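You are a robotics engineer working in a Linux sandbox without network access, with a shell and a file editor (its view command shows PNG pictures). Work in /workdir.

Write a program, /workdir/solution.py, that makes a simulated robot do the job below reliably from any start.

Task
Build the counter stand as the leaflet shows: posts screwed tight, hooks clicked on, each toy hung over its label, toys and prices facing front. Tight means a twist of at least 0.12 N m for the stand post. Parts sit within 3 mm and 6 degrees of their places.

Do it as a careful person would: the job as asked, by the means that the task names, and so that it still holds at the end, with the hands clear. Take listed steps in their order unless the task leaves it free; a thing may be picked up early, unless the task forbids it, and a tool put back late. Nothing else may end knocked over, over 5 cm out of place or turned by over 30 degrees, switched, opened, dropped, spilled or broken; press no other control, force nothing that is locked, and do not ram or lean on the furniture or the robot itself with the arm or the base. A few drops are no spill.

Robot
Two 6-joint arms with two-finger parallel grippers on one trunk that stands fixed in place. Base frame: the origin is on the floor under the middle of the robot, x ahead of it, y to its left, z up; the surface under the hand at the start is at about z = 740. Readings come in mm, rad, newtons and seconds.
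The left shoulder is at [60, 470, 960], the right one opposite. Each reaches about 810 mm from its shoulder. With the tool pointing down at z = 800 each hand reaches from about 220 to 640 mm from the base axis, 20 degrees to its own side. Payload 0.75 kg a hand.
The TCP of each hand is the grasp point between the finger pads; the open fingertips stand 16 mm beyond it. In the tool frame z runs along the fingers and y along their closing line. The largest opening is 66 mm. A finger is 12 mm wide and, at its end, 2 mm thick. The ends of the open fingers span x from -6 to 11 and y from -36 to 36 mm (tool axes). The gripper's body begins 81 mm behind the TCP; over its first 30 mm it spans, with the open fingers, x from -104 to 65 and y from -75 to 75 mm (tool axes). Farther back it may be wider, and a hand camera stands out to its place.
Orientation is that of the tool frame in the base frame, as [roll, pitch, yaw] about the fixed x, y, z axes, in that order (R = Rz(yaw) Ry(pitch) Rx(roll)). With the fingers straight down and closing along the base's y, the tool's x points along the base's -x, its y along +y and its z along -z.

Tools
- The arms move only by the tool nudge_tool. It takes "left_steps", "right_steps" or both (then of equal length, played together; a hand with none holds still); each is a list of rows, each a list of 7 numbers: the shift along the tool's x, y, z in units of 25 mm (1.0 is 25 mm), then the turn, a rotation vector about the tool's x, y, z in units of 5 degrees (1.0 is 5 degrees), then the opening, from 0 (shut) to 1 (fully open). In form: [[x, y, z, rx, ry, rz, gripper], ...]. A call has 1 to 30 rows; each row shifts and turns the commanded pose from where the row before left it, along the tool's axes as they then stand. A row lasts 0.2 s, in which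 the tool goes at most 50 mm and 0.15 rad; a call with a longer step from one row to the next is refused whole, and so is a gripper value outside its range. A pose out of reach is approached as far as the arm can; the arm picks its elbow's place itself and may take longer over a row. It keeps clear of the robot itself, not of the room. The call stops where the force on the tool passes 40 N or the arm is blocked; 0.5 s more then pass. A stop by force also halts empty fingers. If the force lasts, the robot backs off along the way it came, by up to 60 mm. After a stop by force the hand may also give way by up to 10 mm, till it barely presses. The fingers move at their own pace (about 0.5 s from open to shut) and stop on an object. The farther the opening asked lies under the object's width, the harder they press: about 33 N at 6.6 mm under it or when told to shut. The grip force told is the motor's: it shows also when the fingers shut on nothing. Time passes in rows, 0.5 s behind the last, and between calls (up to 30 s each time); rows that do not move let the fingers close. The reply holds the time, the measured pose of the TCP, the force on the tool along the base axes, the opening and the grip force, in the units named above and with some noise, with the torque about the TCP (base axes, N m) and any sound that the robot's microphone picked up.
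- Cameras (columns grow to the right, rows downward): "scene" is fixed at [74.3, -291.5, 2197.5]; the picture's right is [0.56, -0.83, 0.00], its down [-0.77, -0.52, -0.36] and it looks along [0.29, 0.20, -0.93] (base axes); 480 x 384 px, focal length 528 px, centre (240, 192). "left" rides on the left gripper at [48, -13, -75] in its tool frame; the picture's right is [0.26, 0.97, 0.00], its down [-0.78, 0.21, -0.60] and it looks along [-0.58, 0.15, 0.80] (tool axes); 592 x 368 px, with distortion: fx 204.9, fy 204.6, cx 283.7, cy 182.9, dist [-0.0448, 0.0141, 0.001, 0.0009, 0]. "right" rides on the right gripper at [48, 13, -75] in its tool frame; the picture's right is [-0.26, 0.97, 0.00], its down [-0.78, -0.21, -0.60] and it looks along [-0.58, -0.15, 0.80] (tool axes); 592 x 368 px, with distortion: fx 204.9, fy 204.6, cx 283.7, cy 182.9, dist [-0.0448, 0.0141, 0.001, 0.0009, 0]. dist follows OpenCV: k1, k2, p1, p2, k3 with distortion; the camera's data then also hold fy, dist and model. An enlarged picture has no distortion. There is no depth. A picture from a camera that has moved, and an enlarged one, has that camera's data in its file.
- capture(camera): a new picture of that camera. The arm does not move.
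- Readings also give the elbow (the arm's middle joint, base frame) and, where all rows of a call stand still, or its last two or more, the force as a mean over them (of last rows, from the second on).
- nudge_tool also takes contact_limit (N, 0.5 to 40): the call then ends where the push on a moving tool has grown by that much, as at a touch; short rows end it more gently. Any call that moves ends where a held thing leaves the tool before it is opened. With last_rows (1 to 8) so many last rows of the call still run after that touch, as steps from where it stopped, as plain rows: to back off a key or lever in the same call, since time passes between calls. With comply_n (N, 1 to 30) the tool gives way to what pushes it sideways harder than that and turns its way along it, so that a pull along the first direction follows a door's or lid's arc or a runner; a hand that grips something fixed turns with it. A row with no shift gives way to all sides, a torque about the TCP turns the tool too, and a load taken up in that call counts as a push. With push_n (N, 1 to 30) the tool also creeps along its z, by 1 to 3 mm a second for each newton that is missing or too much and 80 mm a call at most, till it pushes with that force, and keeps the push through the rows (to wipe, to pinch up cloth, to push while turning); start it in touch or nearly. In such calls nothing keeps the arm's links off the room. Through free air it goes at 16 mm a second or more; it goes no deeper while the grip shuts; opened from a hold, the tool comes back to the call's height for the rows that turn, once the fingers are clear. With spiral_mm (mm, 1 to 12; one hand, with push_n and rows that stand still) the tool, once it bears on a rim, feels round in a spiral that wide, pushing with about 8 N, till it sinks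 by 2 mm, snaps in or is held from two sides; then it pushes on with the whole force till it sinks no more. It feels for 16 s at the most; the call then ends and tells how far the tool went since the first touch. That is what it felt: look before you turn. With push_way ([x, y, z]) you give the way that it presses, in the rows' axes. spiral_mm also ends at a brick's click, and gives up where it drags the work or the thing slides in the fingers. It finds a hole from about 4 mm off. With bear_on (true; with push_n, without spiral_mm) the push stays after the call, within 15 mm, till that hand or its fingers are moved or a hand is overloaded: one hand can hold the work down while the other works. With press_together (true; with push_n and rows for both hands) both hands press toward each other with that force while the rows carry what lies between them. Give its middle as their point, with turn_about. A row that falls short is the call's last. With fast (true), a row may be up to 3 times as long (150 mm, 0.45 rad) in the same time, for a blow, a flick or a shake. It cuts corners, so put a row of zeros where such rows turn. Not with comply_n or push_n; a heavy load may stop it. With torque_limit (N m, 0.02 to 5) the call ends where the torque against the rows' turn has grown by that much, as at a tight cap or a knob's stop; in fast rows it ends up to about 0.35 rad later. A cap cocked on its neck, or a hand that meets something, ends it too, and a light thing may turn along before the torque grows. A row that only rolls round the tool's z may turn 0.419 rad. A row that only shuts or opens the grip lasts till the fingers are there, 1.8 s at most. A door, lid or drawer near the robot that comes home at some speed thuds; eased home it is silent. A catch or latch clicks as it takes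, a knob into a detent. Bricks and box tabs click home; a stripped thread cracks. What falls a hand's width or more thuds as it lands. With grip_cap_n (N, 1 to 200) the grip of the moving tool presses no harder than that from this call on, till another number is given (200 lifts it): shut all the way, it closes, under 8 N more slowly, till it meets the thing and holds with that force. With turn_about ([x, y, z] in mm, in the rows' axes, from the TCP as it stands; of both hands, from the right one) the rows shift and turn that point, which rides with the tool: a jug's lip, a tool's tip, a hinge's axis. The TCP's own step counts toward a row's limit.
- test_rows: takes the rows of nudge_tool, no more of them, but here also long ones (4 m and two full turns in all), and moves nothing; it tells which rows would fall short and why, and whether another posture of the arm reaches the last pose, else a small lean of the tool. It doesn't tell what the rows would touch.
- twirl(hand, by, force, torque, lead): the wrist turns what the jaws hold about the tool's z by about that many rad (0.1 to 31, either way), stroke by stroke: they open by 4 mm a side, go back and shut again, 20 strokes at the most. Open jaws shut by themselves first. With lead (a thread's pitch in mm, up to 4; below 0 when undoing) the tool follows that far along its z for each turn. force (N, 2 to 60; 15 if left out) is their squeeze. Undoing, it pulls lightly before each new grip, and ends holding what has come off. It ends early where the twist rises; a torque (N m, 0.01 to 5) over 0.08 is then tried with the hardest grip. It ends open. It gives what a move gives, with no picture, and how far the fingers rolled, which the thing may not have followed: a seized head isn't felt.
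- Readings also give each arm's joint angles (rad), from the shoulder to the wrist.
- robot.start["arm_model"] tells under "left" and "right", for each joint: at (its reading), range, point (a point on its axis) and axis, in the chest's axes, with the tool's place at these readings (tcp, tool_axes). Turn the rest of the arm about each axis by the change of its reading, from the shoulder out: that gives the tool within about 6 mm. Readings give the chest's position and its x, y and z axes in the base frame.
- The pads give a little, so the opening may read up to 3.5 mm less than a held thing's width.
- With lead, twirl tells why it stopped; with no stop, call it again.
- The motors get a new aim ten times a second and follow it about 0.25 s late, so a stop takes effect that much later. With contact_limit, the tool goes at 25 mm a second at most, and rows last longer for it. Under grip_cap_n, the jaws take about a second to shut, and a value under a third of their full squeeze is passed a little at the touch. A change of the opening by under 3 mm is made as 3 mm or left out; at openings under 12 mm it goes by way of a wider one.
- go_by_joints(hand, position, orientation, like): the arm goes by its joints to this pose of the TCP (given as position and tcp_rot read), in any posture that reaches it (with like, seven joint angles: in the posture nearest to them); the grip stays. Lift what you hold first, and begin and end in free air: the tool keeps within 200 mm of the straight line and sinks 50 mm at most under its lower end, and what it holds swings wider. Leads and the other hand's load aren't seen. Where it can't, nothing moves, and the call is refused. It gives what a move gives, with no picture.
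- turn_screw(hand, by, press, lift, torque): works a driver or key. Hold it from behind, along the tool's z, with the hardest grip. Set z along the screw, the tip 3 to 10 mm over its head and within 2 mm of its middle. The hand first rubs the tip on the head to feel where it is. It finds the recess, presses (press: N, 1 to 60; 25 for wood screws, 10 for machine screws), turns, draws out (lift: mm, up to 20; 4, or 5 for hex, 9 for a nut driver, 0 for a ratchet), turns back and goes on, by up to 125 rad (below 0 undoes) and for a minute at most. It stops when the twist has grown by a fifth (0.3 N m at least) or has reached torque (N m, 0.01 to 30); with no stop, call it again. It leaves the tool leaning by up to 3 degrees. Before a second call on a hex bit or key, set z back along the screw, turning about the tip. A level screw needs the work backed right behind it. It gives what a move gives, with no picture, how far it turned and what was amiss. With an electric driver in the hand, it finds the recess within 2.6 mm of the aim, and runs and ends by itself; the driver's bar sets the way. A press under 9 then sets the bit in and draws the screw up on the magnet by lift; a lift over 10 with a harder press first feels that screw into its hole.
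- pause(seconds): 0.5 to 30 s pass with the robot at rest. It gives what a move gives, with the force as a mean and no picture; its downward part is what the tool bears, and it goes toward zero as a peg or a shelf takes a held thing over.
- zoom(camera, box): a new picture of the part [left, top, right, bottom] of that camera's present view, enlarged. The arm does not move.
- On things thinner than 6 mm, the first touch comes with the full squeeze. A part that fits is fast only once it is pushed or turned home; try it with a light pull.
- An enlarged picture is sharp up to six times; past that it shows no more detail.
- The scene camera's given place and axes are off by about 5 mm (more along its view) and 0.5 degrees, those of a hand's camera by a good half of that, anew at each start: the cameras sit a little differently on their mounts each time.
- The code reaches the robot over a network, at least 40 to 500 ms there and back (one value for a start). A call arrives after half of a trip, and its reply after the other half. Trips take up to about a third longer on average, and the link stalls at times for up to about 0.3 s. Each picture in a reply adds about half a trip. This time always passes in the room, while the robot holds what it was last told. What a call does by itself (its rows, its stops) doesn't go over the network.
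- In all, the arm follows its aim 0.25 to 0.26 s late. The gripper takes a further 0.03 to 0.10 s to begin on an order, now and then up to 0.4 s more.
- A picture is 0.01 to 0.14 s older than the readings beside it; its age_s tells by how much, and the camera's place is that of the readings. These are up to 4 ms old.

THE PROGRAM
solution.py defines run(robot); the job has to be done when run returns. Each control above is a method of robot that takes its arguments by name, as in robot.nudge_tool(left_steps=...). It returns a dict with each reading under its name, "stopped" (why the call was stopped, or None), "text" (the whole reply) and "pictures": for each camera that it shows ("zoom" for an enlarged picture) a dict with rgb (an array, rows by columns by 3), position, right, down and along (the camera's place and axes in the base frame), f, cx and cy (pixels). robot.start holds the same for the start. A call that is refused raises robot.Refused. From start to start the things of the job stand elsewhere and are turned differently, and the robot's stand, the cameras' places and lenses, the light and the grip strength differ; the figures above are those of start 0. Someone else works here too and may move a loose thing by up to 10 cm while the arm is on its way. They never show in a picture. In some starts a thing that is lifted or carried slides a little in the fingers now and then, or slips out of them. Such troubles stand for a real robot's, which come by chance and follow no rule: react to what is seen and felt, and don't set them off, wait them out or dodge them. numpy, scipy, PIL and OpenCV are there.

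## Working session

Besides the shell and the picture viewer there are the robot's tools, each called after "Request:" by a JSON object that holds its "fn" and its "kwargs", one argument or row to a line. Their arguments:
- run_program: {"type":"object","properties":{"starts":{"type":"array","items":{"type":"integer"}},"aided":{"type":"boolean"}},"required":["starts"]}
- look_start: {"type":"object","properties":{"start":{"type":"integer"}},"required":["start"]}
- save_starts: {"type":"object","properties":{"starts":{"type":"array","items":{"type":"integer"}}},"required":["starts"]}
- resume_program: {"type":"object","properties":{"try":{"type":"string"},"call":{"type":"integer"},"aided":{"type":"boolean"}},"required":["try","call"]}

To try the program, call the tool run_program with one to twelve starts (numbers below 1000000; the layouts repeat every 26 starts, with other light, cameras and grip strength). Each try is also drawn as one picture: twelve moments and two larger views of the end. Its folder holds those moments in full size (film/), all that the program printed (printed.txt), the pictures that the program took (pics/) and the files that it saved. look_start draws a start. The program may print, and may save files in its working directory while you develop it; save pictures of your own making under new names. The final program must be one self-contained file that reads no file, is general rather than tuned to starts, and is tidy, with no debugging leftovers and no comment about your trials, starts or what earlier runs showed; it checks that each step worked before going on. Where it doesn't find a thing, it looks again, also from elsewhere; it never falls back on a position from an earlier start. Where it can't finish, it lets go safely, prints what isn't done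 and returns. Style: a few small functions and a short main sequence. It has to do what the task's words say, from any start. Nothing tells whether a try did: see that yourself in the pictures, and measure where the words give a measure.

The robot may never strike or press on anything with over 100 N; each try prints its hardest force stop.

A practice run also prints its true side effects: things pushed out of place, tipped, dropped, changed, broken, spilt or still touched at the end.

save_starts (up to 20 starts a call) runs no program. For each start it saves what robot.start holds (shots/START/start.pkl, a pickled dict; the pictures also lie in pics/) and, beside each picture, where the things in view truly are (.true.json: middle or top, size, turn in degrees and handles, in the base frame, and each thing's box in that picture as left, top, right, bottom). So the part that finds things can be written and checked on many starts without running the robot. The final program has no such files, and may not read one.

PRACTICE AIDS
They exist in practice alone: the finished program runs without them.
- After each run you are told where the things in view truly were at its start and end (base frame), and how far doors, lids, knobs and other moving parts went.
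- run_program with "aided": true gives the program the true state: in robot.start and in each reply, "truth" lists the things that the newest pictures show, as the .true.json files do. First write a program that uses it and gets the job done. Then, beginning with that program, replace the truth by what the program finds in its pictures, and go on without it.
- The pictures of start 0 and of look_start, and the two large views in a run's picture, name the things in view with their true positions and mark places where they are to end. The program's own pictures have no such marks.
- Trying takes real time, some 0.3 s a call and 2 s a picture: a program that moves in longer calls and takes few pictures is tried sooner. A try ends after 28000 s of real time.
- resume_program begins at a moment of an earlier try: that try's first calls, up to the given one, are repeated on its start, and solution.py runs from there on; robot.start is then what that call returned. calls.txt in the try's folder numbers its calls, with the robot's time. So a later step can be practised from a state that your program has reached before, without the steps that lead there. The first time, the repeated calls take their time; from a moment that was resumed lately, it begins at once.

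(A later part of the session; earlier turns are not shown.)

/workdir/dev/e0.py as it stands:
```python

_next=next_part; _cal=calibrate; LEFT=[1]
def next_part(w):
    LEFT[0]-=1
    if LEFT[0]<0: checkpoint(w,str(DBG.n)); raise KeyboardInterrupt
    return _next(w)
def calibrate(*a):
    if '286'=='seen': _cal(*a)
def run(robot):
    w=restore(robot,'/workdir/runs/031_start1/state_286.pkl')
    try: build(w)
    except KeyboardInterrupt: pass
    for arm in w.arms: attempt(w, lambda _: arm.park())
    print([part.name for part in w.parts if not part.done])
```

```bash
cd /workdir && cat src/70_kinds* src/80_handling*
```

```text
# ------------------------------------------------------------------------------------------- how parts are handled

BACK = pose(-45 * Z)


def pinches(point, closing, ahead, tilts, width, cost=0.0, depth=8.0):
    """Grips (tool pose, width, cost) whose tips reach `depth` mm past a point, tilted about the closing line."""
    return [(facing(point, apply(pose(turn=tilt * DEG * closing), ahead), side * closing)
             @ pose((-3.5, 0, depth - 15.5)), width, cost) for tilt in tilts for side in both(1)]


def opening_for(width):
    return np.minimum(width + 13, WIDEST)


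class Kind:
    """A sort of part: its grips, its `way` into its seat, and the `spots` that meet the seat within `slack`."""

    def __init__(self, shape, grips, way, spots, slack=4.5, leans=(0,)):
        self.shape, self.balls, self.way, self.spots = shape, shape.balls(9), way, np.array(spots, float)
        self.turns, self.slack, self.leans = shape.turns, slack, np.array(leans) * DEG
        tools, widths, costs = (np.array(column) for column in zip(*grips))
        hands = moved(tools @ pose(-Z * [[[0]], [[15]], [[30]]]), hand_balls(opening_for(widths)))
        kept = clearance(hands, [(shape, np.eye(4))]).min(0) > 1.5
        self.grips, self.widths, self.costs = self.turns[:, None] @ tools[kept], widths[kept], costs[kept]

    def handover_costs(self, grip, width):
        """For each grip of a second hand, how near it comes to the hand that has the given grip."""
        giver = [part for back in (0, 20, 45) for part in hand_shapes(grip @ pose(-back * Z), opening_for(width))]
        hands = moved(np.array([self.grips, self.grips @ pose(-25 * Z)]), hand_balls(opening_for(self.widths)))
        gaps = clearance(hands, giver + hand_shapes(grip, width), 16).min(0)
        return np.where(gaps > 5, 6 - gaps / 8 + self.costs, np.inf)

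    def handovers(self):
        return np.array([self.handover_costs(*grip).min(0) for grip in zip(self.grips[0], self.widths)])


class Part(Body):
    """A body that belongs at the pose `seat` of another body, its `host`, once its `mates` are in place."""
    spread, propped = 4.0, 9.0

    def __init__(self, belief, name, kind, host, seat, mates=()):
        super().__init__(belief, name, kind.shape)
        self.kind, self.host, self.seat, self.other_mates = kind, host, seat, mates
        self.done, self.tries = False, 0

    @property
    def mates(self):
        return self.other_mates or [self.host]

    def way(self, run_up=0):
        """The poses by which the part goes into its seat, after one that lies `run_up` mm before them."""
        steps = self.kind.way
        if run_up:
            steps = np.array([pose(run_up * unit(steps[0, :3, 3] - steps[1, :3, 3])) @ steps[0], *steps])
        return self.host.pose @ steps @ self.seat

    def offset(self, goal):
        """How far the spots that meet the seat lie from where they would be in the given pose."""
        spots = self.kind.spots
        return norm(apply(goal @ self.kind.turns, spots) - apply(self.pose, spots), axis=2).max(1).min()

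    def sits(self):
        seat = self.host.pose @ self.seat
        tilt = norm(seat[:3, 2] - self.pose[:3, 2]) if self.shape is POST else self.shape.mismatch(seat, self.pose)
        note('SITS', self.name, misfit(self))  # DEV
        return self.offset(seat) < self.kind.slack and tilt < 6 * DEG

    def read_print(self, picture, placed, screens):
        """Adds up how the part looks, for each flip that keeps its outline and each design, and takes the best flip."""
        middle, read = self.shape.middle * Z, {CARD: read_card, PRICE: read_price}.get(self.shape)
        side = unit(inv(placed)[:3, 3] - middle)[1]
        if read and abs(side) > 0.25:
            rgb, shows = face_in(picture, self.shape, placed, screens)
            scores = np.array([read(rgb[::up, ::up], shows[::up, ::up], front == (side < 0))
                               for up in (1, -1) for front in (True, False)])
            if scores.max() > 0.3 and shows.mean() > 0.35:
                looks = self.looks + scores * shows.mean()
                flip = looks.max(1).argmax()
                note('  PRINT', self.name, flip, scores[flip])  # DEV
                self.looks = looks[np.arange(4) ^ flip]
                self.relabel(pose(middle, np.pi * [0 * X, Z, Y, X][flip]) @ pose(-middle))


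def post_grips():
    for z, width, cost in ((50, 20, 0.5), (120, 20, 0), (185, 12, 2)):
        yield from pinches(z * Z, Y, X, (-30, 0, 20, 35, 50, 60), width, cost, 12)
    yield from pinches(13 * Z, Y, X, (30, 36, 42), 28, 4, 6)


def bar_grips():
    for x in (-85, -42, -18, 0, 18, 42, 85):
        yield from pinches((x, -11.75, 12), Y, -Z, (-45, -38, -20, 0, 20, 38, 45), 3.5, abs(x) / 30, 7)
    for x, side in itertools.product((-85, -42, 0, 42, 85), both(1)):
        yield from pinches((x, -11.75, 11), Z, side * Y, (-35, 0, 35), 22, 1 + abs(x) / 60)


def header_grips():
    for x in range(-100, 101, 25):
        yield from pinches((x, 0, 48), Y, -Z, (0, 20, 32, 42), 4, abs(x) / 30, 13)
    for x in (-50, 0, 50):
        yield from pinches((x, 0, 30), Z, Y, (-35, 0, 35), 60, 4, 6)


def hook_grips():
    for roll in range(-100, 101, 25):
        closing, ahead = apply(pose(turn=roll * DEG * Y), [X, -Z])
        for y in (-30, -56):
            yield from pinches((0, y, 11.8), closing, ahead, (-40, -20, 0, 20, 40), 3, abs(roll) / 100 - y / 60, 7)
    yield from pinches((0, -81.3, 22), Y, -Z, (-90, -45, 0, 45, 90), 2.7, 2, 5)
    yield from pinches((0, 0, -6), X, -Z, range(-180, 1, 30), 24, 1, 6)


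def card_grips():
    for side in both(1):
        for x, z, tilts, cost in ((26, 47, range(-15, 106, 15), 0), (26, 32, (60, 90, 120), 0),
                                  (30, -49, range(75, 196, 30), 1)):
            yield from pinches((side * x, 0, z), side * Y, -Z, tilts, 1.6, cost, 7 - 2 * cost)
    yield from pinches((0, -12, -13), X, Y, (-40, 0, 40), 46, 4, 7)


def price_grips():
    for x in (-15, 0, 15):
        yield from pinches((x, 0, 15), Y, -Z, range(-100, 101, 20), 11, abs(x) / 15, 7)
    yield from pinches((0, 0, 15), X, -Z, range(-180, 180, 30), 52, 1.5, 3)


def drop_way(*heights):
    return pose(np.outer(heights, Z))


POSTS = Kind(POST, post_grips(), drop_way(17, 1), [(0, 0, 0)], 8)
BARS = Kind(BAR, bar_grips(), drop_way(82, 62, 30, 0), [(x, 0, 0) for x in STUDS])
HEADERS = Kind(HEADER, header_grips(), drop_way(31, 8, 0), [(x, 0, 0) for x in STUDS])
HOOKS = Kind(HOOK, hook_grips(), drop_way(26, 0), [(0, 0, -15)])
PRICES = Kind(PRICE, price_grips(), drop_way(20, -1), [(0, 0, 0)])
CARDS = Kind(CARD, card_grips(), pose([(0, -46, 8), (0, -38, 8), (0, -24, 3), (0, 0, 2)]), [(0, 0, 43)],
             leans=(0, -20, 20, -35, 35, -45, 45))
# --------------------------------------------------------------------------------- picking, handing over, setting in

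NUDGE = scatter((1.5, 1.5, 0), (0, 0, 0.4))


def compass(count):
    """Level unit vectors all round."""
    return apply(pose(turn=np.arange(count)[:, None] * 2 * np.pi / count * Z), X)


def pick_costs(arm, part):
    """The cost of each grip on a part that lies on the table, by lean, turn and grip, and the tool poses."""
    kind = part.kind
    leans = pose(8 * Z, kind.leans[:, None, None, None] * X) @ pose(-8 * Z)
    tools = part.pose @ kind.grips @ leans
    openings = opening_for(kind.widths + 16 * abs(kind.leans)[:, None, None])
    costs = arm.effort([tools @ BACK, tools @ pose(-20 * Z), tools, pose(40 * Z) @ tools],
                       arm.world.obstacles(arm, part, alone=True), openings)
    return costs + kind.costs + 2 * abs(kind.leans)[:, None, None], tools


def seat_costs(arm, part, grips, widths, least=0.8):
    """The cost of setting a part into its seat with each of some grips."""
    tools, obstacles = [step @ grips for step in part.way(25)], arm.world.obstacles(arm, part, alone=True)
    return arm.effort(tools + [tools[-1] @ BACK], obstacles, opening_for(widths), least)


def costs_to_go(world, part):
    """For each arm and grip, the least cost of getting the part into its seat, by handovers if need be."""
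    kind = part.kind
    costs = {arm: seat_costs(arm, part, kind.grips, kind.widths).min(0) + kind.costs for arm in world.arms}
    for _ in range(3):
        costs = {arm: np.minimum(costs[arm], (kind.handovers + costs[arm.other]).min(1)) for arm in world.arms}
    return costs


def reach_for(arm, body, grip, opening):
    """Brings the open fingers round a body, looking on the way whether it is still there."""
    world = arm.world
    arm.open_to(opening)
    arm.travel(arm.solve(body.pose @ grip @ BACK))
    body.loosen(NUDGE, pose(body.middle))
    for back in (45, 18):
        arm.settle(body.pose @ grip @ pose(-back * Z), within=back / 12)
        if not (world.look(arm.camera, (body.pose @ grip)[:3, 3], 75, body)[0] or world.glimpse(body)):
            body.known = body is arm.other.held
            raise Mishap(f"the {body.name} is not where it was")
    arm.settle(body.pose @ grip, within=1.8)


def close_on(arm, part, grip, width):
    arm.grip(0)
    note('GRIP', part.name, width, arm.width, arm.squeeze)  # DEV
    if not max(width - 3.5, 0.25) < arm.width < width + 7:
        part.known = part is arm.other.held
        let_go(arm, width)
        raise Mishap(f"the fingers missed the {part.name}")
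    part.put(arm.tool, inv(grip), scatter((2.5, 1, 2.5), (3, 4, 3)), arm.tool.pose)
    arm.held = part


def let_go(arm, width=0):
    arm.held = None
    arm.grip(opening_for(max(width, arm.width + 1)))
    arm.glide(arm.tool.pose @ BACK, free=False)


def lift(arm, part):
    """Takes a part clear: back out of its seat, out from under what leans on it, or else straight up."""
    world, shift = arm.world, 40 * Z
    others = [(other.shape, other.pose) for other in world.parts if other.known and other is not part]
    if min(map(part.offset, part.way())) < 20:
        for step in part.way(10)[-2::-1]:
            if part.offset(part.way()[-1]) < norm((step - part.way()[-1])[:3, 3]):
                arm.glide(pose((step - part.pose)[:3, 3]) @ arm.tool.pose, 8, free=False)
        return
    if clearance(moved(drop_way(12, 18, 24, 30) @ part.pose, part.kind.balls), others).min() < -2:
        shifts = np.linspace(0.2, 1, 9)[:, None, None] * (75 * compass(16) + 10 * Z)
        gaps = clearance(moved(pose(shifts) @ part.pose, part.kind.balls), world.things(part), 10)
        costs = arm.effort(pose(shifts) @ arm.tool.pose, world.obstacles(arm), arm.width) - gaps.sum(0)
        note('PULL', costs)  # DEV
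        if costs.min() < np.inf:
            arm.glide(pose(shifts[-1, costs.argmin()]) @ arm.tool.pose, 8, free=False)
    arm.glide(pose(shift) @ arm.tool.pose, free=False)


def pick(world, part):
    kind, later = part.kind, costs_to_go(world, part)
    costs, tools = zip(*(pick_costs(arm, part) for arm in world.arms))
    costs = np.array([cost + later[arm] for cost, arm in zip(costs, world.arms)])
    side, lean, turn, grip = np.unravel_index((costs + part.tries * RANDOM.random(costs.shape)).argmin(), costs.shape)
    note('PICK', part.name, side, lean, turn, grip, costs.min().round(1), later[world.arms[side]][grip].round(1), np.isfinite(costs).sum())  # DEV
    if costs.min() == np.inf:
        raise NoWay(f"no hand gets at the {part.name}")
    arm, angle, width = world.arms[side], kind.leans[lean], kind.widths[grip]
    arm.other.park()
    reach_for(arm, part, inv(part.pose) @ tools[side][lean, turn, grip], opening_for(width + 16 * abs(angle)))
    if angle:
        arm.glide(arm.tool.pose @ pose(50 * abs(angle) * np.sign(arm.tool.pose[2, 1]) * Y))
    close_on(arm, part, kind.grips[turn, grip], width)
    lift(arm, part)
    return arm


def meeting(giver, part, grip, width):
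    """The giver's joint angles at which the other hand best takes the part with this grip, and the cost."""
    taker, count = giver.other, 2500
    places = RANDOM.uniform((300, -160, 860), (520, 160, 1120), (count, 3))
    gives = facing(places, RANDOM.normal((0.3, -giver.sign, -0.3), 0.6, (count, 3)), RANDOM.normal(0, 1, (count, 3)))
    takes = gives @ part.local @ grip
    ease = np.minimum(leeway(giver.solve(gives)), leeway(taker.solve(takes)))
    gives, takes = (tools[np.argsort(-ease)[:250]] for tools in (gives, takes))
    obstacles = giver.world.obstacles(giver, alone=True)
    costs = giver.effort([gives, gives @ BACK], obstacles, giver.width, 22) + gives[:, 2, 3] / 100
    costs += taker.effort([takes, takes @ BACK], obstacles, width, 22)
    costs += np.where(clearance(moved(gives, giver.load()), obstacles) > 22, 0, np.inf)
    costs += norm(giver.solve(gives) - giver.joints, axis=1) / 4
    return giver.solve(gives[costs.argmin()]), costs.min()


def hand_over(giver, part):
    world, taker, kind = giver.world, giver.other, part.kind
    costs = kind.handover_costs(inv(part.local), giver.width) + costs_to_go(world, part)[taker]
    options = []
    for turn, grip in zip(*np.unravel_index(np.argsort(costs, axis=None)[:12], costs.shape)):
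        joints, cost = meeting(giver, part, kind.grips[turn, grip], kind.widths[grip])
        options.append((cost + costs[turn, grip], joints, kind.grips[turn, grip], kind.widths[grip]))
    cost, joints, grip, width = min(options, key=lambda option: option[0])
    note('HANDOVER', part.name, costs.min().round(1), np.array([o[0] for o in options]).round(), grip[:3, 3], grip[:3, 2])  # DEV
    if cost == np.inf:
        raise NoWay(f"the {part.name} cannot be handed over")
    taker.park()
    giver.travel(joints)
    examine(giver, part, [part.middle], -(part.pose @ grip)[:3, 2])
    reach_for(taker, part, grip, opening_for(width))
    close_on(taker, part, inv(part.pose) @ taker.tool.pose, width)
    let_go(giver)
    return taker


def examine(arm, part, spots, way):
    """Measures how a part, which may have slid, lies in the fingers."""
    world = arm.world
    for looseness in (1, 3, 9):
        part.loosen(looseness * scatter((3, 0.3, 3), (1, 6, 1)), arm.tool.pose)
        world.view(arm.other, np.array(spots), way, 120 + part.shape.radius)
        if any([world.look(hand.camera, part.middle, part.shape.radius + 25, part)[0] for hand in (arm.other, arm)]):
            return
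        way = unit(way) + RANDOM.normal(0, 0.5, 3)
    put_down(arm, part)
    raise Mishap(f"the {part.name} does not show in the fingers")


def put_down(arm, part):
    """Lays a part on a free spot of the table, as nearly as may be in a way that it can rest."""
    count, obstacles = 3000, arm.world.obstacles(arm, alone=True)
    tilts = RANDOM.normal(0, (1, 1, 0), (count, 3)) * RANDOM.random((count, 1))
    places = pose(RANDOM.uniform((300, -450, 0), (750, 550, 0), (count, 3)), RANDOM.uniform(0, 7, (count, 1)) * Z)
    places = places @ pose(turn=tilts) @ RANDOM.choice(part.shape.rests, count)
    places[:, 2, 3] += TABLE + 5 - apply(places, part.kind.balls[:, :3])[..., 2].min(1)
    tools = places @ inv(part.local)
    costs = arm.effort([pose(50 * Z) @ tools, tools, tools @ BACK], obstacles, WIDEST, 5) + 10 * norm(tilts, axis=1)
    costs -= clearance(moved(places, part.kind.balls[::4]), arm.world.things(part), 60) / 3
    if costs.min() == np.inf:
        raise NoWay(f"there is no room to put the {part.name} down")
    arm.other.park()
    arm.travel(arm.solve(pose(50 * Z) @ tools[costs.argmin()]))
    arm.glide(tools[costs.argmin()], 6, free=False)
    part.hang_on(None)
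    part.known = False
    let_go(arm)


def carry_to_seat(arm, part):
    """Brings a held part before its seat, by handovers if need be. Returns the arm that then holds it."""
    world, turns = arm.world, part.kind.turns
    for _ in range(6):
        costs = seat_costs(arm, part, turns @ inv(part.local), arm.width, -1)
        note('SEAT', costs.min().round(1))  # DEV
        if costs.min() == np.inf:
            arm = hand_over(arm, part)
            continue
        part.relabel(inv(turns[costs.argmin()]))
        arm.other.park()
        arm.travel(arm.solve(part.way(25)[0] @ inv(part.local)))
        examine(arm, part, apply(part.way()[0], part.kind.spots), [0, -0.7 * arm.sign, 0.4] - world.base.pose[:3, 1])
        if seat_costs(arm, part, inv(part.local)[None], arm.width, -1) < np.inf:
            return arm
    raise Mishap(f"no grip gets the {part.name} to its seat")


def line_up(arm, part):
    """Brings a held part, by sight, to where its way into the seat begins."""
    world, spots = arm.world, part.kind.spots
    world.base.loosen(NUDGE)
    if not world.glimpse(world.base):
        raise Mishap("the base is not where it was")
    for cameras in ([arm.other.camera, world.scene], [arm.other.camera, arm.camera, world.scene]):
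        for spot, camera in itertools.product(apply(part.way()[0], spots), cameras):
            world.look(camera, spot, 70, part, *part.mates)
        arm.settle(part.way()[0] @ inv(part.local), apply(part.local, spots))


def slide_in(arm, part):
    """Slides a part home and lets it go. If it jams, it is drawn back."""
    world = arm.world
    for step in range(1, len(part.kind.way)):
        arm.glide(part.way()[step] @ inv(part.local), 5, free=False)
        part.loosen(scatter((3, 0.3, 3), (1, 3, 1)), arm.tool.pose)
        world.base.loosen(NUDGE / 4)
        for camera in (arm.other.camera, arm.camera):
            world.look(camera, part.middle, part.shape.radius + 25, part, *part.mates)
        note('STEP', misfit(part), arm.force)  # DEV
        if part.offset(part.way()[step]) > 8.5:
            lift(arm, part)
            raise Mishap(f"the {part.name} jams")
    part.hang_on(part.host)
    let_go(arm)


def check_seated(world, part):
    """Looks, from several sides if need be, whether a part sits in its seat."""
    radius = part.shape.radius
    for way in (None, (0.5, -1, 0.5), (-0.5, -1, 0.7), (0, -1, 0.3)):
        part.loosen(scatter(2, 100 / radius), pose(part.middle))
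        world.base.loosen(NUDGE)
        if way:
            arm = world.free_arm(part.middle)
            arm.other.park()
            world.view(arm, part.middle, world.base.pose[:3, :3] @ way, 140 + radius)
        seen = [world.look(arm.camera, part.middle, radius + 40, *part.mates, part)[-1] for arm in world.arms
                if arm.camera.covers(part.middle) and norm(arm.camera.pose[:3, 3] - part.middle) < 300 + radius]
        if any(seen) and part.sits():
            return
    part.hang_on(None)
    part.known, part.done = any(seen), False
    raise Mishap(f"the {part.name} does not sit in its seat")
```

```bash
cd /workdir && cat src/85_fast* src/90_main*; cat build.py rs.py ed.py; cat lg; ls dev tmp | head -80
```

```text
# -------------------------------------------------------------------------------------- screwing, clicking, towing

THREAD = 3 * 2 * np.pi
BIT = 6 * DEG


def longest_swing(arm, post, width):
    """Tool poses, given from the base, of the longest clockwise swing round a post where it is so wide."""
    orbit = post.seat @ pose(turn=-np.arange(120)[:, None, None] * BIT * Z) @ POSTS.grips[0, POSTS.widths == width]
    tools, obstacles = post.host.pose @ orbit, arm.world.obstacles(arm, post, alone=True)
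    fine = arm.effort([tools[:-1], tools[1:], tools[1:] @ BACK], obstacles, opening_for(width), 3) < np.inf
    runs = np.array(list(itertools.accumulate(fine, lambda run, good: (run + 1) * good, initial=0 * fine[0])))
    end, grip = np.unravel_index(runs.argmax(), runs.shape)
    return orbit[end + 1 - runs.max():end + 1, grip][:45]


def twist(world, post, width, angle, pace):
    """Turns a post where it is so wide, by at least that angle, and on till the fingers are felt to slip on it.

    The twist is felt after every `pace` bits of a swing. Returns how hard the fingers squeezed.
    """
    arm, swing = max(((arm, longest_swing(arm, post, width)) for arm in world.arms), key=lambda pair: len(pair[1]))
    note('SWING', width, len(swing))  # DEV
    if len(swing) < 4:
        raise NoWay("no hand has room to turn the post")
    base, felt, pieces = world.base, [], np.array_split(np.arange(1, len(swing)), 1 + (len(swing) - 2) // pace)
    arm.other.park()
    reach_for(arm, base, swing[0], opening_for(width))
    for piece in itertools.cycle(pieces):
        if arm.opening:
            if felt and piece is pieces[0]:
                arm.follow(arm.solve(base.pose @ swing[::-1]))
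            arm.settle(base.pose @ swing[piece[0] - 1], within=1.8)
            arm.grip(0)
        arm.follow(np.vstack([arm.goal, arm.solve(base.pose @ swing[piece])]), 25, free=False)
        felt.append(arm.moment[2])
        angle, squeeze, holds = angle - len(piece) * BIT, arm.squeeze, arm.width > width - 3.5
        note('FELT', round(angle / DEG), arm.width, felt[-1], np.mean(felt[-6:]).round(2))  # DEV
        if not holds or angle < 0 and sum(felt[-6:]) > 0.4 or angle < -100 * BIT * pace / 6:
            break
        if piece is pieces[-1] or arm.width < width - 1.6 or sum(felt[-3:]) > 0.2 or angle < 0:
            arm.grip(opening_for(width))
            base.loosen(NUDGE, post.pose)
            world.glimpse(base)
    let_go(arm, width)
    if not (holds and sum(felt[-6:]) > 0.4):
        raise Mishap("the post does not get tight")
    return squeeze


def screw_tight(world, post):
    """Screws a post down by its shaft. Weak fingers slip there too soon, so they finish at its wider foot."""
    if twist(world, post, 20, 1.08 * THREAD, 6) < 26:
        twist(world, post, 28, 8 * BIT, 3)


def click_on(world, hook):
    """Pushes a hook's clip straight down with the shut fingertips, till it is heard to snap."""
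    leans = pose(turn=box(*2 * [np.arange(-45, 46, 15) * DEG], [0]))[:, None]
    ways = np.vstack(pose(3 * Z) @ leans @ facing(0 * Z, -Z, compass(4)) @ pose((-3.5, 0, -15.5)))
    tools = hook.pose @ ways
    costs = np.array([arm.effort(drop_way(40, 7)[:, None] @ tools, world.obstacles(arm, alone=True), 0)
                      for arm in world.arms]) + 8 * tools[:, 2, 2]
    if costs.min() == np.inf:
        raise NoWay("no hand gets at the hook's clip")
    side, way = np.unravel_index(costs.argmin(), costs.shape)
    arm, way = world.arms[side], ways[way]
    arm.other.park()
    arm.grip(0)
    arm.travel(arm.solve(pose(40 * Z) @ hook.pose @ way))
    for force in (17, 22, 27):
        arm.settle(pose(10 * Z) @ hook.pose @ way, within=2)
        world.look(arm.camera, hook.pose[:3, 3], 70, hook.host, hook)
        arm.settle(pose(6 * Z) @ hook.pose @ way)
        lever = levers(arm.poses(arm.joints), hook.pose[:3, 3])[0]
        arm.glide(hook.pose @ way, 5, free=False, push=-force * lever[:, 2] / STIFFNESS)
        note('PUSH', force, arm.force, 'snap' in world.heard)  # DEV
        arm.glide(pose(40 * Z) @ hook.pose @ way, free=False)
        if "snap" in world.heard:
            return
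    raise Mishap("the hook does not click on")


def pull_of(stud, shift):
    """How the base, which rubs on the table, moves when it is pulled a little way by a stud."""
    turn = np.cross(stud, shift) / (stud @ stud + 170 ** 2)
    return screw(np.r_[shift - np.cross(turn, stud), turn])


HANDLES = box(STUDS, [42], [0])
PULLS = np.array([pull_of(stud, 25 * way) for way in compass(16) for stud in HANDLES])


def awkwardness(bases):
    """How far, in mm, poses of the base are from facing the robot within easy reach."""
    x, y, turn = bases[..., 0, 3], bases[..., 1, 3], np.arctan2(bases[..., 1, 1], bases[..., 0, 1])
    return norm([x - 465, (abs(y) - 70) / 3, 170 * turn], axis=0)


def plan_tow(world):
    """A row of PULLS that takes the base past all other things to a handier place, found by a spreading search."""
    things = world.things(*world.stand) + [(shape, np.eye(4)) for shape in WALLS]
    rim = Shape([box(both(192), both(68), (0, 4))]).balls(14) + [0, 0, 4, 0]
    shoulders = np.array([arm.shoulder[:3, 3] for arm in world.arms])
    bases, costs, plans, cheapest = world.base.pose[None], np.zeros(1), np.zeros((1, 0), "i1"), np.full(128 ** 3, np.inf)
    best, tight = (awkwardness(bases)[0] - 25, []), min(clearance(moved(bases[0], rim), things) - 1, 0)
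    while len(bases):
        old, pull = np.divmod(np.arange(len(bases) * len(PULLS)), len(PULLS))
        before, bases, plans = bases[old], bases[old] @ PULLS[pull], np.c_[plans[old], pull.astype("i1")]
        studs = apply(np.array([before, bases]), HANDLES)[:, np.arange(len(pull)), pull % 2, None]
        reach = norm(studs - shoulders, axis=3).max(0).min(1)
        costs = costs[old] + 1 + 3 * (plans[:, -2:].sum(1) % 2) + np.interp(reach, (700, 770, 771), (0, 3, 999))
        cells = np.c_[bases[:, :2, 3] / 11, np.arctan2(bases[:, 0, 0], bases[:, 1, 0]) / 0.06].round().astype(int)
        cells, order = cells % 128 @ 128 ** np.arange(3), np.argsort(costs)
        kept = order[np.unique(cells[order], return_index=True)[1]]
        kept = kept[costs[kept] < np.minimum(cheapest[cells[kept]] - 10, best[0])]
        kept = kept[np.argsort(costs[kept] + awkwardness(bases[kept]) / 10)[:2000]]
        if not len(kept):
            break
        cheapest[cells[kept]] = costs[kept]
        gaps = clearance(moved(bases[kept], rim), things)
        bases, plans, costs = bases[kept], plans[kept], costs[kept] + 10 * np.exp(-gaps.clip(0) / 5) + 999 * (gaps < tight)
        totals = costs + awkwardness(bases) + 20 * np.exp(-gaps.clip(0) / 10)
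        best = min(best, (totals.min(), plans[totals.argmin()].tolist()))
    return best[1]


def tow(world, pulls):
    """Takes the base by a stud, or by the post on it, and makes the first few of some pulls."""
    base, post = world.base, world.parts[pulls[0] % 2]
    pulls = list(itertools.takewhile(lambda pull: pull % 2 == pulls[0] % 2, pulls[:4]))
    places = apply(np.array(list(itertools.accumulate(PULLS[pulls], np.matmul, initial=base.pose))), post.seat[:3, 3])
    height, width = (50, 20) if post.parent is base else (8, 8)
    grips = np.array([grip for grip, _, _ in pinches(height * Z, Y, X, (30, 40, 50, 60), width, depth=width / 2 + 1)])
    grips = np.vstack(post.seat @ POST.turns[:, None] @ grips)
    tools = pose(places - places[0])[:, None] @ base.pose @ grips
    costs = np.array([arm.effort([tools[0] @ BACK, *tools, tools[-1] @ BACK], world.obstacles(arm, *world.stand, alone=True),
                                 opening_for(width), 4) for arm in world.arms]) + 3 * grips[:, 2, 2]
    note('TOW', pulls, costs.min().round(1), base.pose[:2, 3], round(turn_of(base.pose)[2] / DEG))  # DEV
    if costs.min() == np.inf:
        raise NoWay("no hand gets at the base")
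    side, grip = np.unravel_index(costs.argmin(), costs.shape)
    arm = world.arms[side]
    arm.other.park()
    reach_for(arm, base, grips[grip], opening_for(width + 4))
    arm.grip(0)
    for pull, shift in zip(pulls, np.diff(places, axis=0)):
        if arm.width > width - 3.5:
            arm.glide(pose(shift) @ arm.poses(arm.goal)[6], 8, free=False)
            base.relabel(PULLS[pull])
            base.loosen(scatter((2, 2, 0), (0, 0, 1.5)), base.pose @ post.seat)
    let_go(arm, width)
    locate_base(world)
# --------------------------------------------------------------------------------------------------------- the job

ORDER = [POSTS, BARS, HOOKS, CARDS, PRICES, HEADERS]
PATIENCE = 7


def lay_out(world):
    """Lists the things on the table, each part with its seat."""
    part = functools.partial(Part, world.belief)
    base = world.base = Body(world.belief, "base", BASE)
    posts = [part("post", POSTS, base, pose((x, 42, 12))) for x in STUDS]
    bar = part("bar", BARS, base, pose((0, 42, 154)), posts)
    hooks = [part("hook", HOOKS, bar, pose((x, -11.75, 22), 1.5 * DEG * X)) for x in SLOTS]
    cards = [part("toy card", CARDS, hook, pose((0, -38, -13), 6 * DEG * X) @ pose(-47 * Z)) for hook in hooks]
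    prices = [part("price holder", PRICES, hook, pose((0, -81.35, 13.2))) for hook in hooks]
    header = part("header", HEADERS, base, pose((0, 42, 208)), [*posts, bar])
    leaflet, *racks = Body(world.belief, "leaflet", LEAFLET), *(Body(world.belief, "rack", rack) for rack in RACKS)
    world.parts = [*posts, bar, *hooks, *cards, *prices, header]
    world.bodies = [base, leaflet, header, bar, *racks, *posts, *cards, *prices, *hooks]
    world.wanted.update(world.bodies)


def explore(world):
    for arm in world.arms:
        arm.glide(pose(max(1100 - arm.tool.pose[2, 3], 20) * Z) @ arm.tool.pose, free=False)
    locate_base(world)
    calibrate(world, 430, [(-0.3, 0.4, 1), (-0.7, 0.1, 1), (-0.3, 0.8, 1)])
    find(world, world.bodies[1:])


def place_base(world, bearable):
    """If the base lies awkwardly, tows it till it faces the robot within easy reach, as far as there is room."""
    for _ in range(30 if awkwardness(world.base.pose) > bearable else 0):
        if not (pulls := plan_tow(world)):
            return
        attempt(world, tow, pulls)


def next_part(world):
    """The part whose turn it is. Each card is first given to the hook over its label."""
    hooks, cards = ([part for part in world.parts if part.kind is kind] for kind in (HOOKS, CARDS))
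    looks = [card.looks[0] * np.ones(len(hooks)) for card in cards]
    for card, slot in zip(cards, linear_sum_assignment(looks, maximize=True)[1]):
        card.host = hooks[slot]
    ready = [part for part in world.parts if not part.done and part.tries < PATIENCE
             and all(mate is world.base or mate.done for mate in part.mates)]
    return min(ready, default=None, key=lambda part: (
        not world.holder(part), ORDER.index(part.kind), part.tries // 3, world.bodies.index(part.host)))


def install(world, part):
    """Gets a part from wherever it is into its seat, and fastens it."""
    if part.parent is not part.host:
        if not (part.known or find(world, [part])):
            raise Mishap(f"the {part.name} is nowhere to be seen")
        arm = carry_to_seat(world.holder(part) or pick(world, part), part)
        world.heard = ""
        line_up(arm, part)
        slide_in(arm, part)
    check_seated(world, part)
    if part.kind is POSTS:
        screw_tight(world, part)
    if part.kind is HOOKS:
        click_on(world, part)
    part.put(part.host, part.seat, scatter((1, 0.3, 0.3), (1.5, 1, 1)) if part.kind is HOOKS else scatter(0.2, 0.15))
    part.done = True


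def attempt(world, step, *arguments):
    """Whether a step worked. If not, the empty hands draw back and what may have moved is no longer trusted."""
    try:
        step(world, *arguments)
        return True
    except Mishap as mishap:
        print("Mishap:", mishap)
        note('MISHAP', mishap, [arm.width for arm in world.arms])  # DEV
    for arm in world.arms:
        if (part := arm.held) and arm.width < max(part.kind.widths.min() - 3.5, 0.25):
            arm.held, part.known = None, min(map(part.offset, part.way())) < 15
            part.put(*((part.host, part.seat) if part.known else (None, part.pose)), scatter(2, 2))
    with contextlib.suppress(Mishap):
        for arm in sorted(world.arms, key=lambda arm: arm.held is not None):
            arm.park()
        locate_base(world)
    return False


def assemble(world, kinds):
    while (part := next_part(world)) and part.kind in kinds:
        checkpoint(world, str(DBG.n)); note('INSTALL', part.name, world.parts.index(part), part.tries)  # DEV
        part.tries += not attempt(world, install, part)
        if world.holder(part) and part.tries in (4, PATIENCE):
            attempt(world, lambda world: put_down(world.holder(part), part))


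def build(world):
    place_base(world, 150)
    attempt(world, calibrate, 240, [(-1, 0.2, 1), (-0.6, 1, 0.6), (-1, -0.3, 0.5), (0, 0, 1), (-1, 0.5, 0.4)])
    assemble(world, (POSTS, BARS))
    place_base(world, 55)
    assemble(world, ORDER)
    for part in [part for part in world.parts if part.done and part.kind in (CARDS, PRICES)]:
        attempt(world, check_seated, part)
    assemble(world, ORDER)


def run(robot):
    world = World(robot)
    lay_out(world)
    if attempt(world, explore):
        checkpoint(world, 'seen'); report(world)  # DEV
        build(world)
    for arm in world.arms:
        attempt(world, lambda _: arm.park())
    missing = [part.name for part in world.parts if not part.done]
    print("Not done: " + ", ".join(missing) if missing else "The stand is built.")
import glob,sys
parts=[open(f).read().rstrip('\n') for f in sorted(glob.glob('/workdir/src/*.py'))]
code='\n\n\n'.join(parts)+'\n'
open('/workdir/dev/sol.py','w').write(code)
extra=''.join('\n\n'+open('/workdir/dev/'+f+'.py').read() for f in sys.argv[1:])
open('/workdir/solution.py','w').write(code+extra)
# usage: rs.py RUN_startS TAG [stop_after_n_installs] -> builds a solution.py that resumes from that checkpoint
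import sys,os,glob
d=glob.glob('/workdir/runs/'+sys.argv[1])[0]; tag=sys.argv[2]; n=int(sys.argv[3]) if len(sys.argv)>3 else 999
open('/workdir/dev/e0.py','w').write(f'''
_next=next_part; _cal=calibrate; LEFT=[{n}]
def next_part(w):
    LEFT[0]-=1
    if LEFT[0]<0: checkpoint(w,str(DBG.n)); raise KeyboardInterrupt
    return _next(w)
def calibrate(*a):
    if {tag!r}=='seen': _cal(*a)
def run(robot):
    w=restore(robot,'{d}/state_{tag}.pkl')
    try: build(w)
    except KeyboardInterrupt: pass
    for arm in w.arms: attempt(w, lambda _: arm.park())
    print([part.name for part in w.parts if not part.done])
''')
os.system('python /workdir/build.py dbg x e0')
def sub(f, *pairs):
    import glob
    f = glob.glob('/workdir/src/%s*' % f)[0] if not f.startswith('/') else f
    s = open(f).read()
    for a, b in zip(pairs[::2], pairs[1::2]):
        assert s.count(a) == 1, (s.count(a), a)
        s = s.replace(a, b)
    open(f, 'w').write(s)
#!/bin/bash
# usage: lg RUN [regex] [width] [from] [to]
d=/workdir/runs/$1; [ -d $d ] || d=$(ls -d /workdir/runs/$1* | head -1)
sed -E -e 's/ +/ /g; s/\[ /[/g; s/\. / /g; s/ \]/]/g; s/-0([] ])/0\1/g; s/^\[([0-9]+) [0-9]+s c[0-9]+\]/\1/; s/ share//; s/ 0.00 sur 0.0 inno.*//' $d/log.txt | awk -v a=${4:-0} -v b=${5:-99999} '$1+0>=a && $1+0<=b' | grep -E "${2:-.}" | cut -c1-${3:-170}
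dev:
__pycache__
dbg.py
det.py
e0.py
e1.py
e2.py
e3.py
e4.py
e5.py
e6.py
e7.py
e8.py
e9.py
ex.py
fake.py
k0.py
m0.py
metro.py
sol.py
v0.py
x.py

tmp:
a.jpg
a.png
b.png
det
e1.py
e2.py
e2b.py
e3.py
e4.py
e5.py
e6.py
err.pkl
fake
h.py
hk.pkl
m.png
m.py
m2.png
p.py
s1.py
t.py
t1.py
t2.py
t3.py
t4.py
t5.py
t6.py
t7.py
t8.py
```

```bash
cd /workdir && cat dev/dbg.py dev/x.py tmp/h.py; cat felt.py mont.py truthlib.py
```

```text
# ---- development harness (appended by build.py)
import pickle, os, time, sys, types, io
np.set_printoptions(precision=2, suppress=True, linewidth=220)
cv2.setNumThreads(1)
class DBG: on = False; n = 0; t = 0; name = ''; k = 0; log = None; world = None
def note(*a):
    if DBG.log is None: DBG.log = open('log.txt', 'w'); os.makedirs('fits', exist_ok=True)
    print('[%d %.0fs c%.0f]' % (DBG.n, DBG.t, time.process_time()), *a, file=DBG.log, flush=True)
def draw(pic, items, screens=(), im=None):
    im = pic.rgb[:, :, ::-1].copy() if im is None else im
    for shape, T, col in items:
        P, _ = pic.outline(shape, T, screens, 300)
        for u in pic.project(apply(T, P)): cv2.circle(im, (int(u[0] * 8), int(u[1] * 8)), 6, col, -1, cv2.LINE_AA, 3)
    return im
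def _wrap(cls, name):
    def deco(f):
        old = getattr(cls, name); setattr(cls, name, lambda *a, **k: f(old, *a, **k))
    return deco
@_wrap(World, 'call')
def _(old, self, control, **a):
    DBG.world = self
    r = old(self, control, **a); DBG.n += 1; DBG.t = r.get('t', DBG.t); DBG.reply = r
    if 'truth' in r: DBG.truth = r['truth']
    extra = [l for l in r['text'].split('\n') if not l.startswith(('t:', 'left_', 'right_', 'chest', 'left joints allow', 'right joints allow'))]
    if control != 'zoom' and extra: note('  TEXT', extra)
    return r
@_wrap(World, 'measure')
def _(old, self, camera, picture, body, *a, **k):
    DBG.name = camera.name[0] + '_' + body.name.replace(' ', '_'); before = body.middle; DBG.on = True
    ok = old(self, camera, picture, body, *a, **k); f = DBG.fit; DBG.on = False
    note('  fit', DBG.name, 'ok' if ok else 'FAIL', 'share %.2f sur %.1f' % (f.share, f.surprise), 'inno', DBG.inno, 'at', body.middle.round(1))
    return ok
@_wrap(Picture, 'fit')
def _(old, self, shape, expected, cov, screens):
    f = DBG.fit = old(self, shape, expected, cov, screens); DBG.k += 1
    if not DBG.on: return f
    if DBG.log is None: note('')
    m = pose(shape.middle); DBG.inno = (twist_of(inv(expected @ m) @ f.pose @ m) / [1, 1, 1, DEG, DEG, DEG]).round(1)
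    im = draw(self, [(shape, expected, (0, 0, 255)), (shape, f.pose, (0, 255, 0))], screens)
    cv2.putText(im, '%d %s %.2f %.0f' % (DBG.n, DBG.name, f.share, f.surprise), (3, 14), 0, .5, (0, 255, 255), 1)
    cv2.imwrite('fits/%04d_%s.jpg' % (DBG.n, DBG.name), im)
    dump(dict(data=dict(rgb=self.rgb, f=self.focal, cx=self.centre[0] + .5, cy=self.centre[1] + .5), shape=shape, expected=expected, cov=cov, screens=screens, fit=f), 'fits/%04d_%s.pkl' % (DBG.n, DBG.name))
    return f
@_wrap(Arm, 'follow')
def _(old, self, path, *a, **k):
    t = DBG.t; old(self, path, *a, **k)
    note('    move', self.side[0], len(path), '%.1fs' % (DBG.t - t), 'tcp', self.tool.pose[:3, 3].round(1), 'miss', (self.tool.pose - self.poses(self.goal)[6])[:3, 3].round(1), 'dq', ((self.joints - self.goal) * 1e3).round(1), 'F', self.force, 'w', self.width)
    if abs(self.joints - self.goal).max() > .09: note('ASTRAY', self.goal, self.joints, [l for l in DBG.reply['text'].split('\n') if not l.startswith((self.other.side, 'chest'))], DBG.reply['stopped'])
def _named():
    G = globals(); out = {}
    for k, v in G.items():
        if isinstance(v, (Shape, type, types.FunctionType)) and (isinstance(v, Shape) or getattr(v, '__module__', None) == World.__module__): out[k] = v
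        elif type(v).__name__ == 'Kind': out[k] = v
        elif isinstance(v, list) and v and isinstance(v[0], Shape): out.update({'%s#%d' % (k, i): x for i, x in enumerate(v)})
    return out
def dump(obj, f):
    ids = {id(v): k for k, v in _named().items()}
    if DBG.world is not None: ids[id(DBG.world.robot)] = '#robot'
    ids.pop(id(None), 0)
    class P(pickle.Pickler):
        def persistent_id(s, o): return ids.get(id(o))
    with open(f, 'wb') as h: P(h).dump(obj)
def undump(f, robot=None):
    names = _named(); names['#robot'] = robot
    class U(pickle.Unpickler):
        def persistent_load(s, k): return names.get(k)
    return U(open(f, 'rb')).load()
def checkpoint(world, tag):
    note('CHECKPOINT', tag); dump((world, DBG.n), 'state_%s.pkl' % tag)
def restore(robot, f):
    world, DBG.n = undump(f, robot); DBG.world = world
    if robot:
        for a in world.arms: a.read(robot.start)
    return world
def shot(w, cam, c, r, name):
    p = w.snap(cam, np.array(c, float), r); cv2.imwrite('%s.png' % name, p.rgb[..., ::-1]); return p
def keep_plan(w, view):
    cv2.imwrite('plan%d.jpg' % DBG.n, view.rgb[..., ::-1]); l = view.light; view.light = None; dump((view, w), 'plan%d.pkl' % DBG.n); view.light = l
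def misfit(self):
    error = inv(self.host.pose @ self.seat @ self.kind.turns) @ self.pose
    error = error[norm(turn_of(error), axis=1).argmin()]
    return ((apply(self.pose, self.kind.spots) - apply(self.pose @ inv(error), self.kind.spots)) @ self.host.pose[:3, :3]).round(1).tolist(), (turn_of(error) / DEG).round(1).tolist()
def report(w):
    import re; sys.path.insert(0, '/workdir'); from truthlib import things
    T = things(int(re.search(r'start(\d+)', os.getcwd())[1]) % 26); off = w.base.middle - [t for t in T if 'base' in t['name']][0]['centre']
    for t in T:
        b = min(w.bodies, key=lambda b: norm(t['centre'] + off - b.middle) + 1e3 * (not b.known)); R = b.pose; e = b.middle - off - t['centre']
        dy = (np.arctan2(R[1, 0], R[0, 0]) / DEG - t['yaw'] + 180) % 360 - 180; dt = np.arccos(R[2, 2].clip(-1, 1)) / DEG - t['tilt']
        bad = norm(e) > 8 or abs(dt) > 6 or (abs(dy) > 8 and len(b.shape.turns) == 1) or ('card' in t['name'] and 'ybgp'[b.looks[0].argmax()] != t['name'][0])
        note('BADBODY' if bad else 'BODY', t['name'], t['centre'], b.name, e.round(), 'tilt', t['tilt'], round(dt), 'dyaw', round(dy))
    note('MISSING', [b.name for b in w.bodies if not b.known])
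import sys; sys.path.insert(0,'/workdir')
exec(open('/workdir/dev/sol.py').read()); exec(open('/workdir/dev/dbg.py').read()); exec(open('/workdir/dev/x.py').read())
import glob
def note(*a): print(*a)
def sheet(ims, cols, name):
    h=max(i.shape[0] for i in ims); w=max(i.shape[1] for i in ims); rows=-(-len(ims)//cols)
    S=np.zeros((rows*h,cols*w,3),'u1')
    for k,i in enumerate(ims): S[k//cols*h:k//cols*h+i.shape[0],k%cols*w:k%cols*w+i.shape[1]]=i if i.ndim==3 else i[...,None]
    cv2.imwrite(name,S)
def topdown(w, extra=(), k=0.5):
    im=np.full((int(750*k),int(1400*k),3),255,'u1')
    def dr(shape,T,col):
        E=apply(T,np.vstack(shape.ends)); U=(np.c_[760-E[:,1],930-E[:,0]]*k).round().astype(int).reshape(-1,2,2)
        cv2.polylines(im,list(U),False,col,1,cv2.LINE_AA)
    for s,T in extra: dr(s,T,(0,180,0))
    for b in w.bodies:
        if b.known: dr(b.shape,b.pose,(0,0,200) if b is w.base else (0,0,0))
    return cv2.rectangle(im,(0,0),im.shape[1::-1],(200,0,0))
import sys,re,glob
for d in sorted(glob.glob('/workdir/runs/'+sys.argv[1])):
    print('\n==',d[-12:],end='')
    for l in open(d+'/log.txt'):
        t=l.split(']',1)[1].split()
        if not t: continue
        if t[0]=='INSTALL':
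            if t[1]!='post': break
            print('\n',l.split()[0],*t[1:],end=' ')
        if t[0] in('SWING','GRIP'): print(*t,end=': ')
        if t[0]=='STEP' or t[0]=='SITS': print(''.join(t),end=' ')
        if t[0]=='FELT': print(round(float(t[3])*100),end=('w%s '%t[2] if float(t[2])<18.5 else ' '))
        if t[0]=='MISHAP': print('MISHAP',*t[1:5],end=' ')
import sys, cv2, numpy as np
def mont(files,out,cols,scale=1):
    ims=[cv2.imread(f) for f in files]
    h=max(i.shape[0] for i in ims); w=max(i.shape[1] for i in ims)
    rows=(len(ims)+cols-1)//cols
    M=np.zeros((rows*h,cols*w,3),np.uint8)
    for k,i in enumerate(ims):
        M[k//cols*h:k//cols*h+i.shape[0],k%cols*w:k%cols*w+i.shape[1]]=i
    if scale!=1: M=cv2.resize(M,None,fx=scale,fy=scale,interpolation=cv2.INTER_CUBIC if scale>1 else cv2.INTER_AREA)
    cv2.imwrite(out,M)
if __name__=='__main__':
    mont(sys.argv[4:],sys.argv[1],int(sys.argv[2]),float(sys.argv[3]))
import json
def things(s):
    th={}
    for c in ['scene','left','right']:
        for t in json.load(open(f'/workdir/shots/{s}/pics/000_{c}.true.json'))['things']:
            th[(t['name'],tuple(t['centre']))]=t
    return [th[k] for k in sorted(th)]
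```

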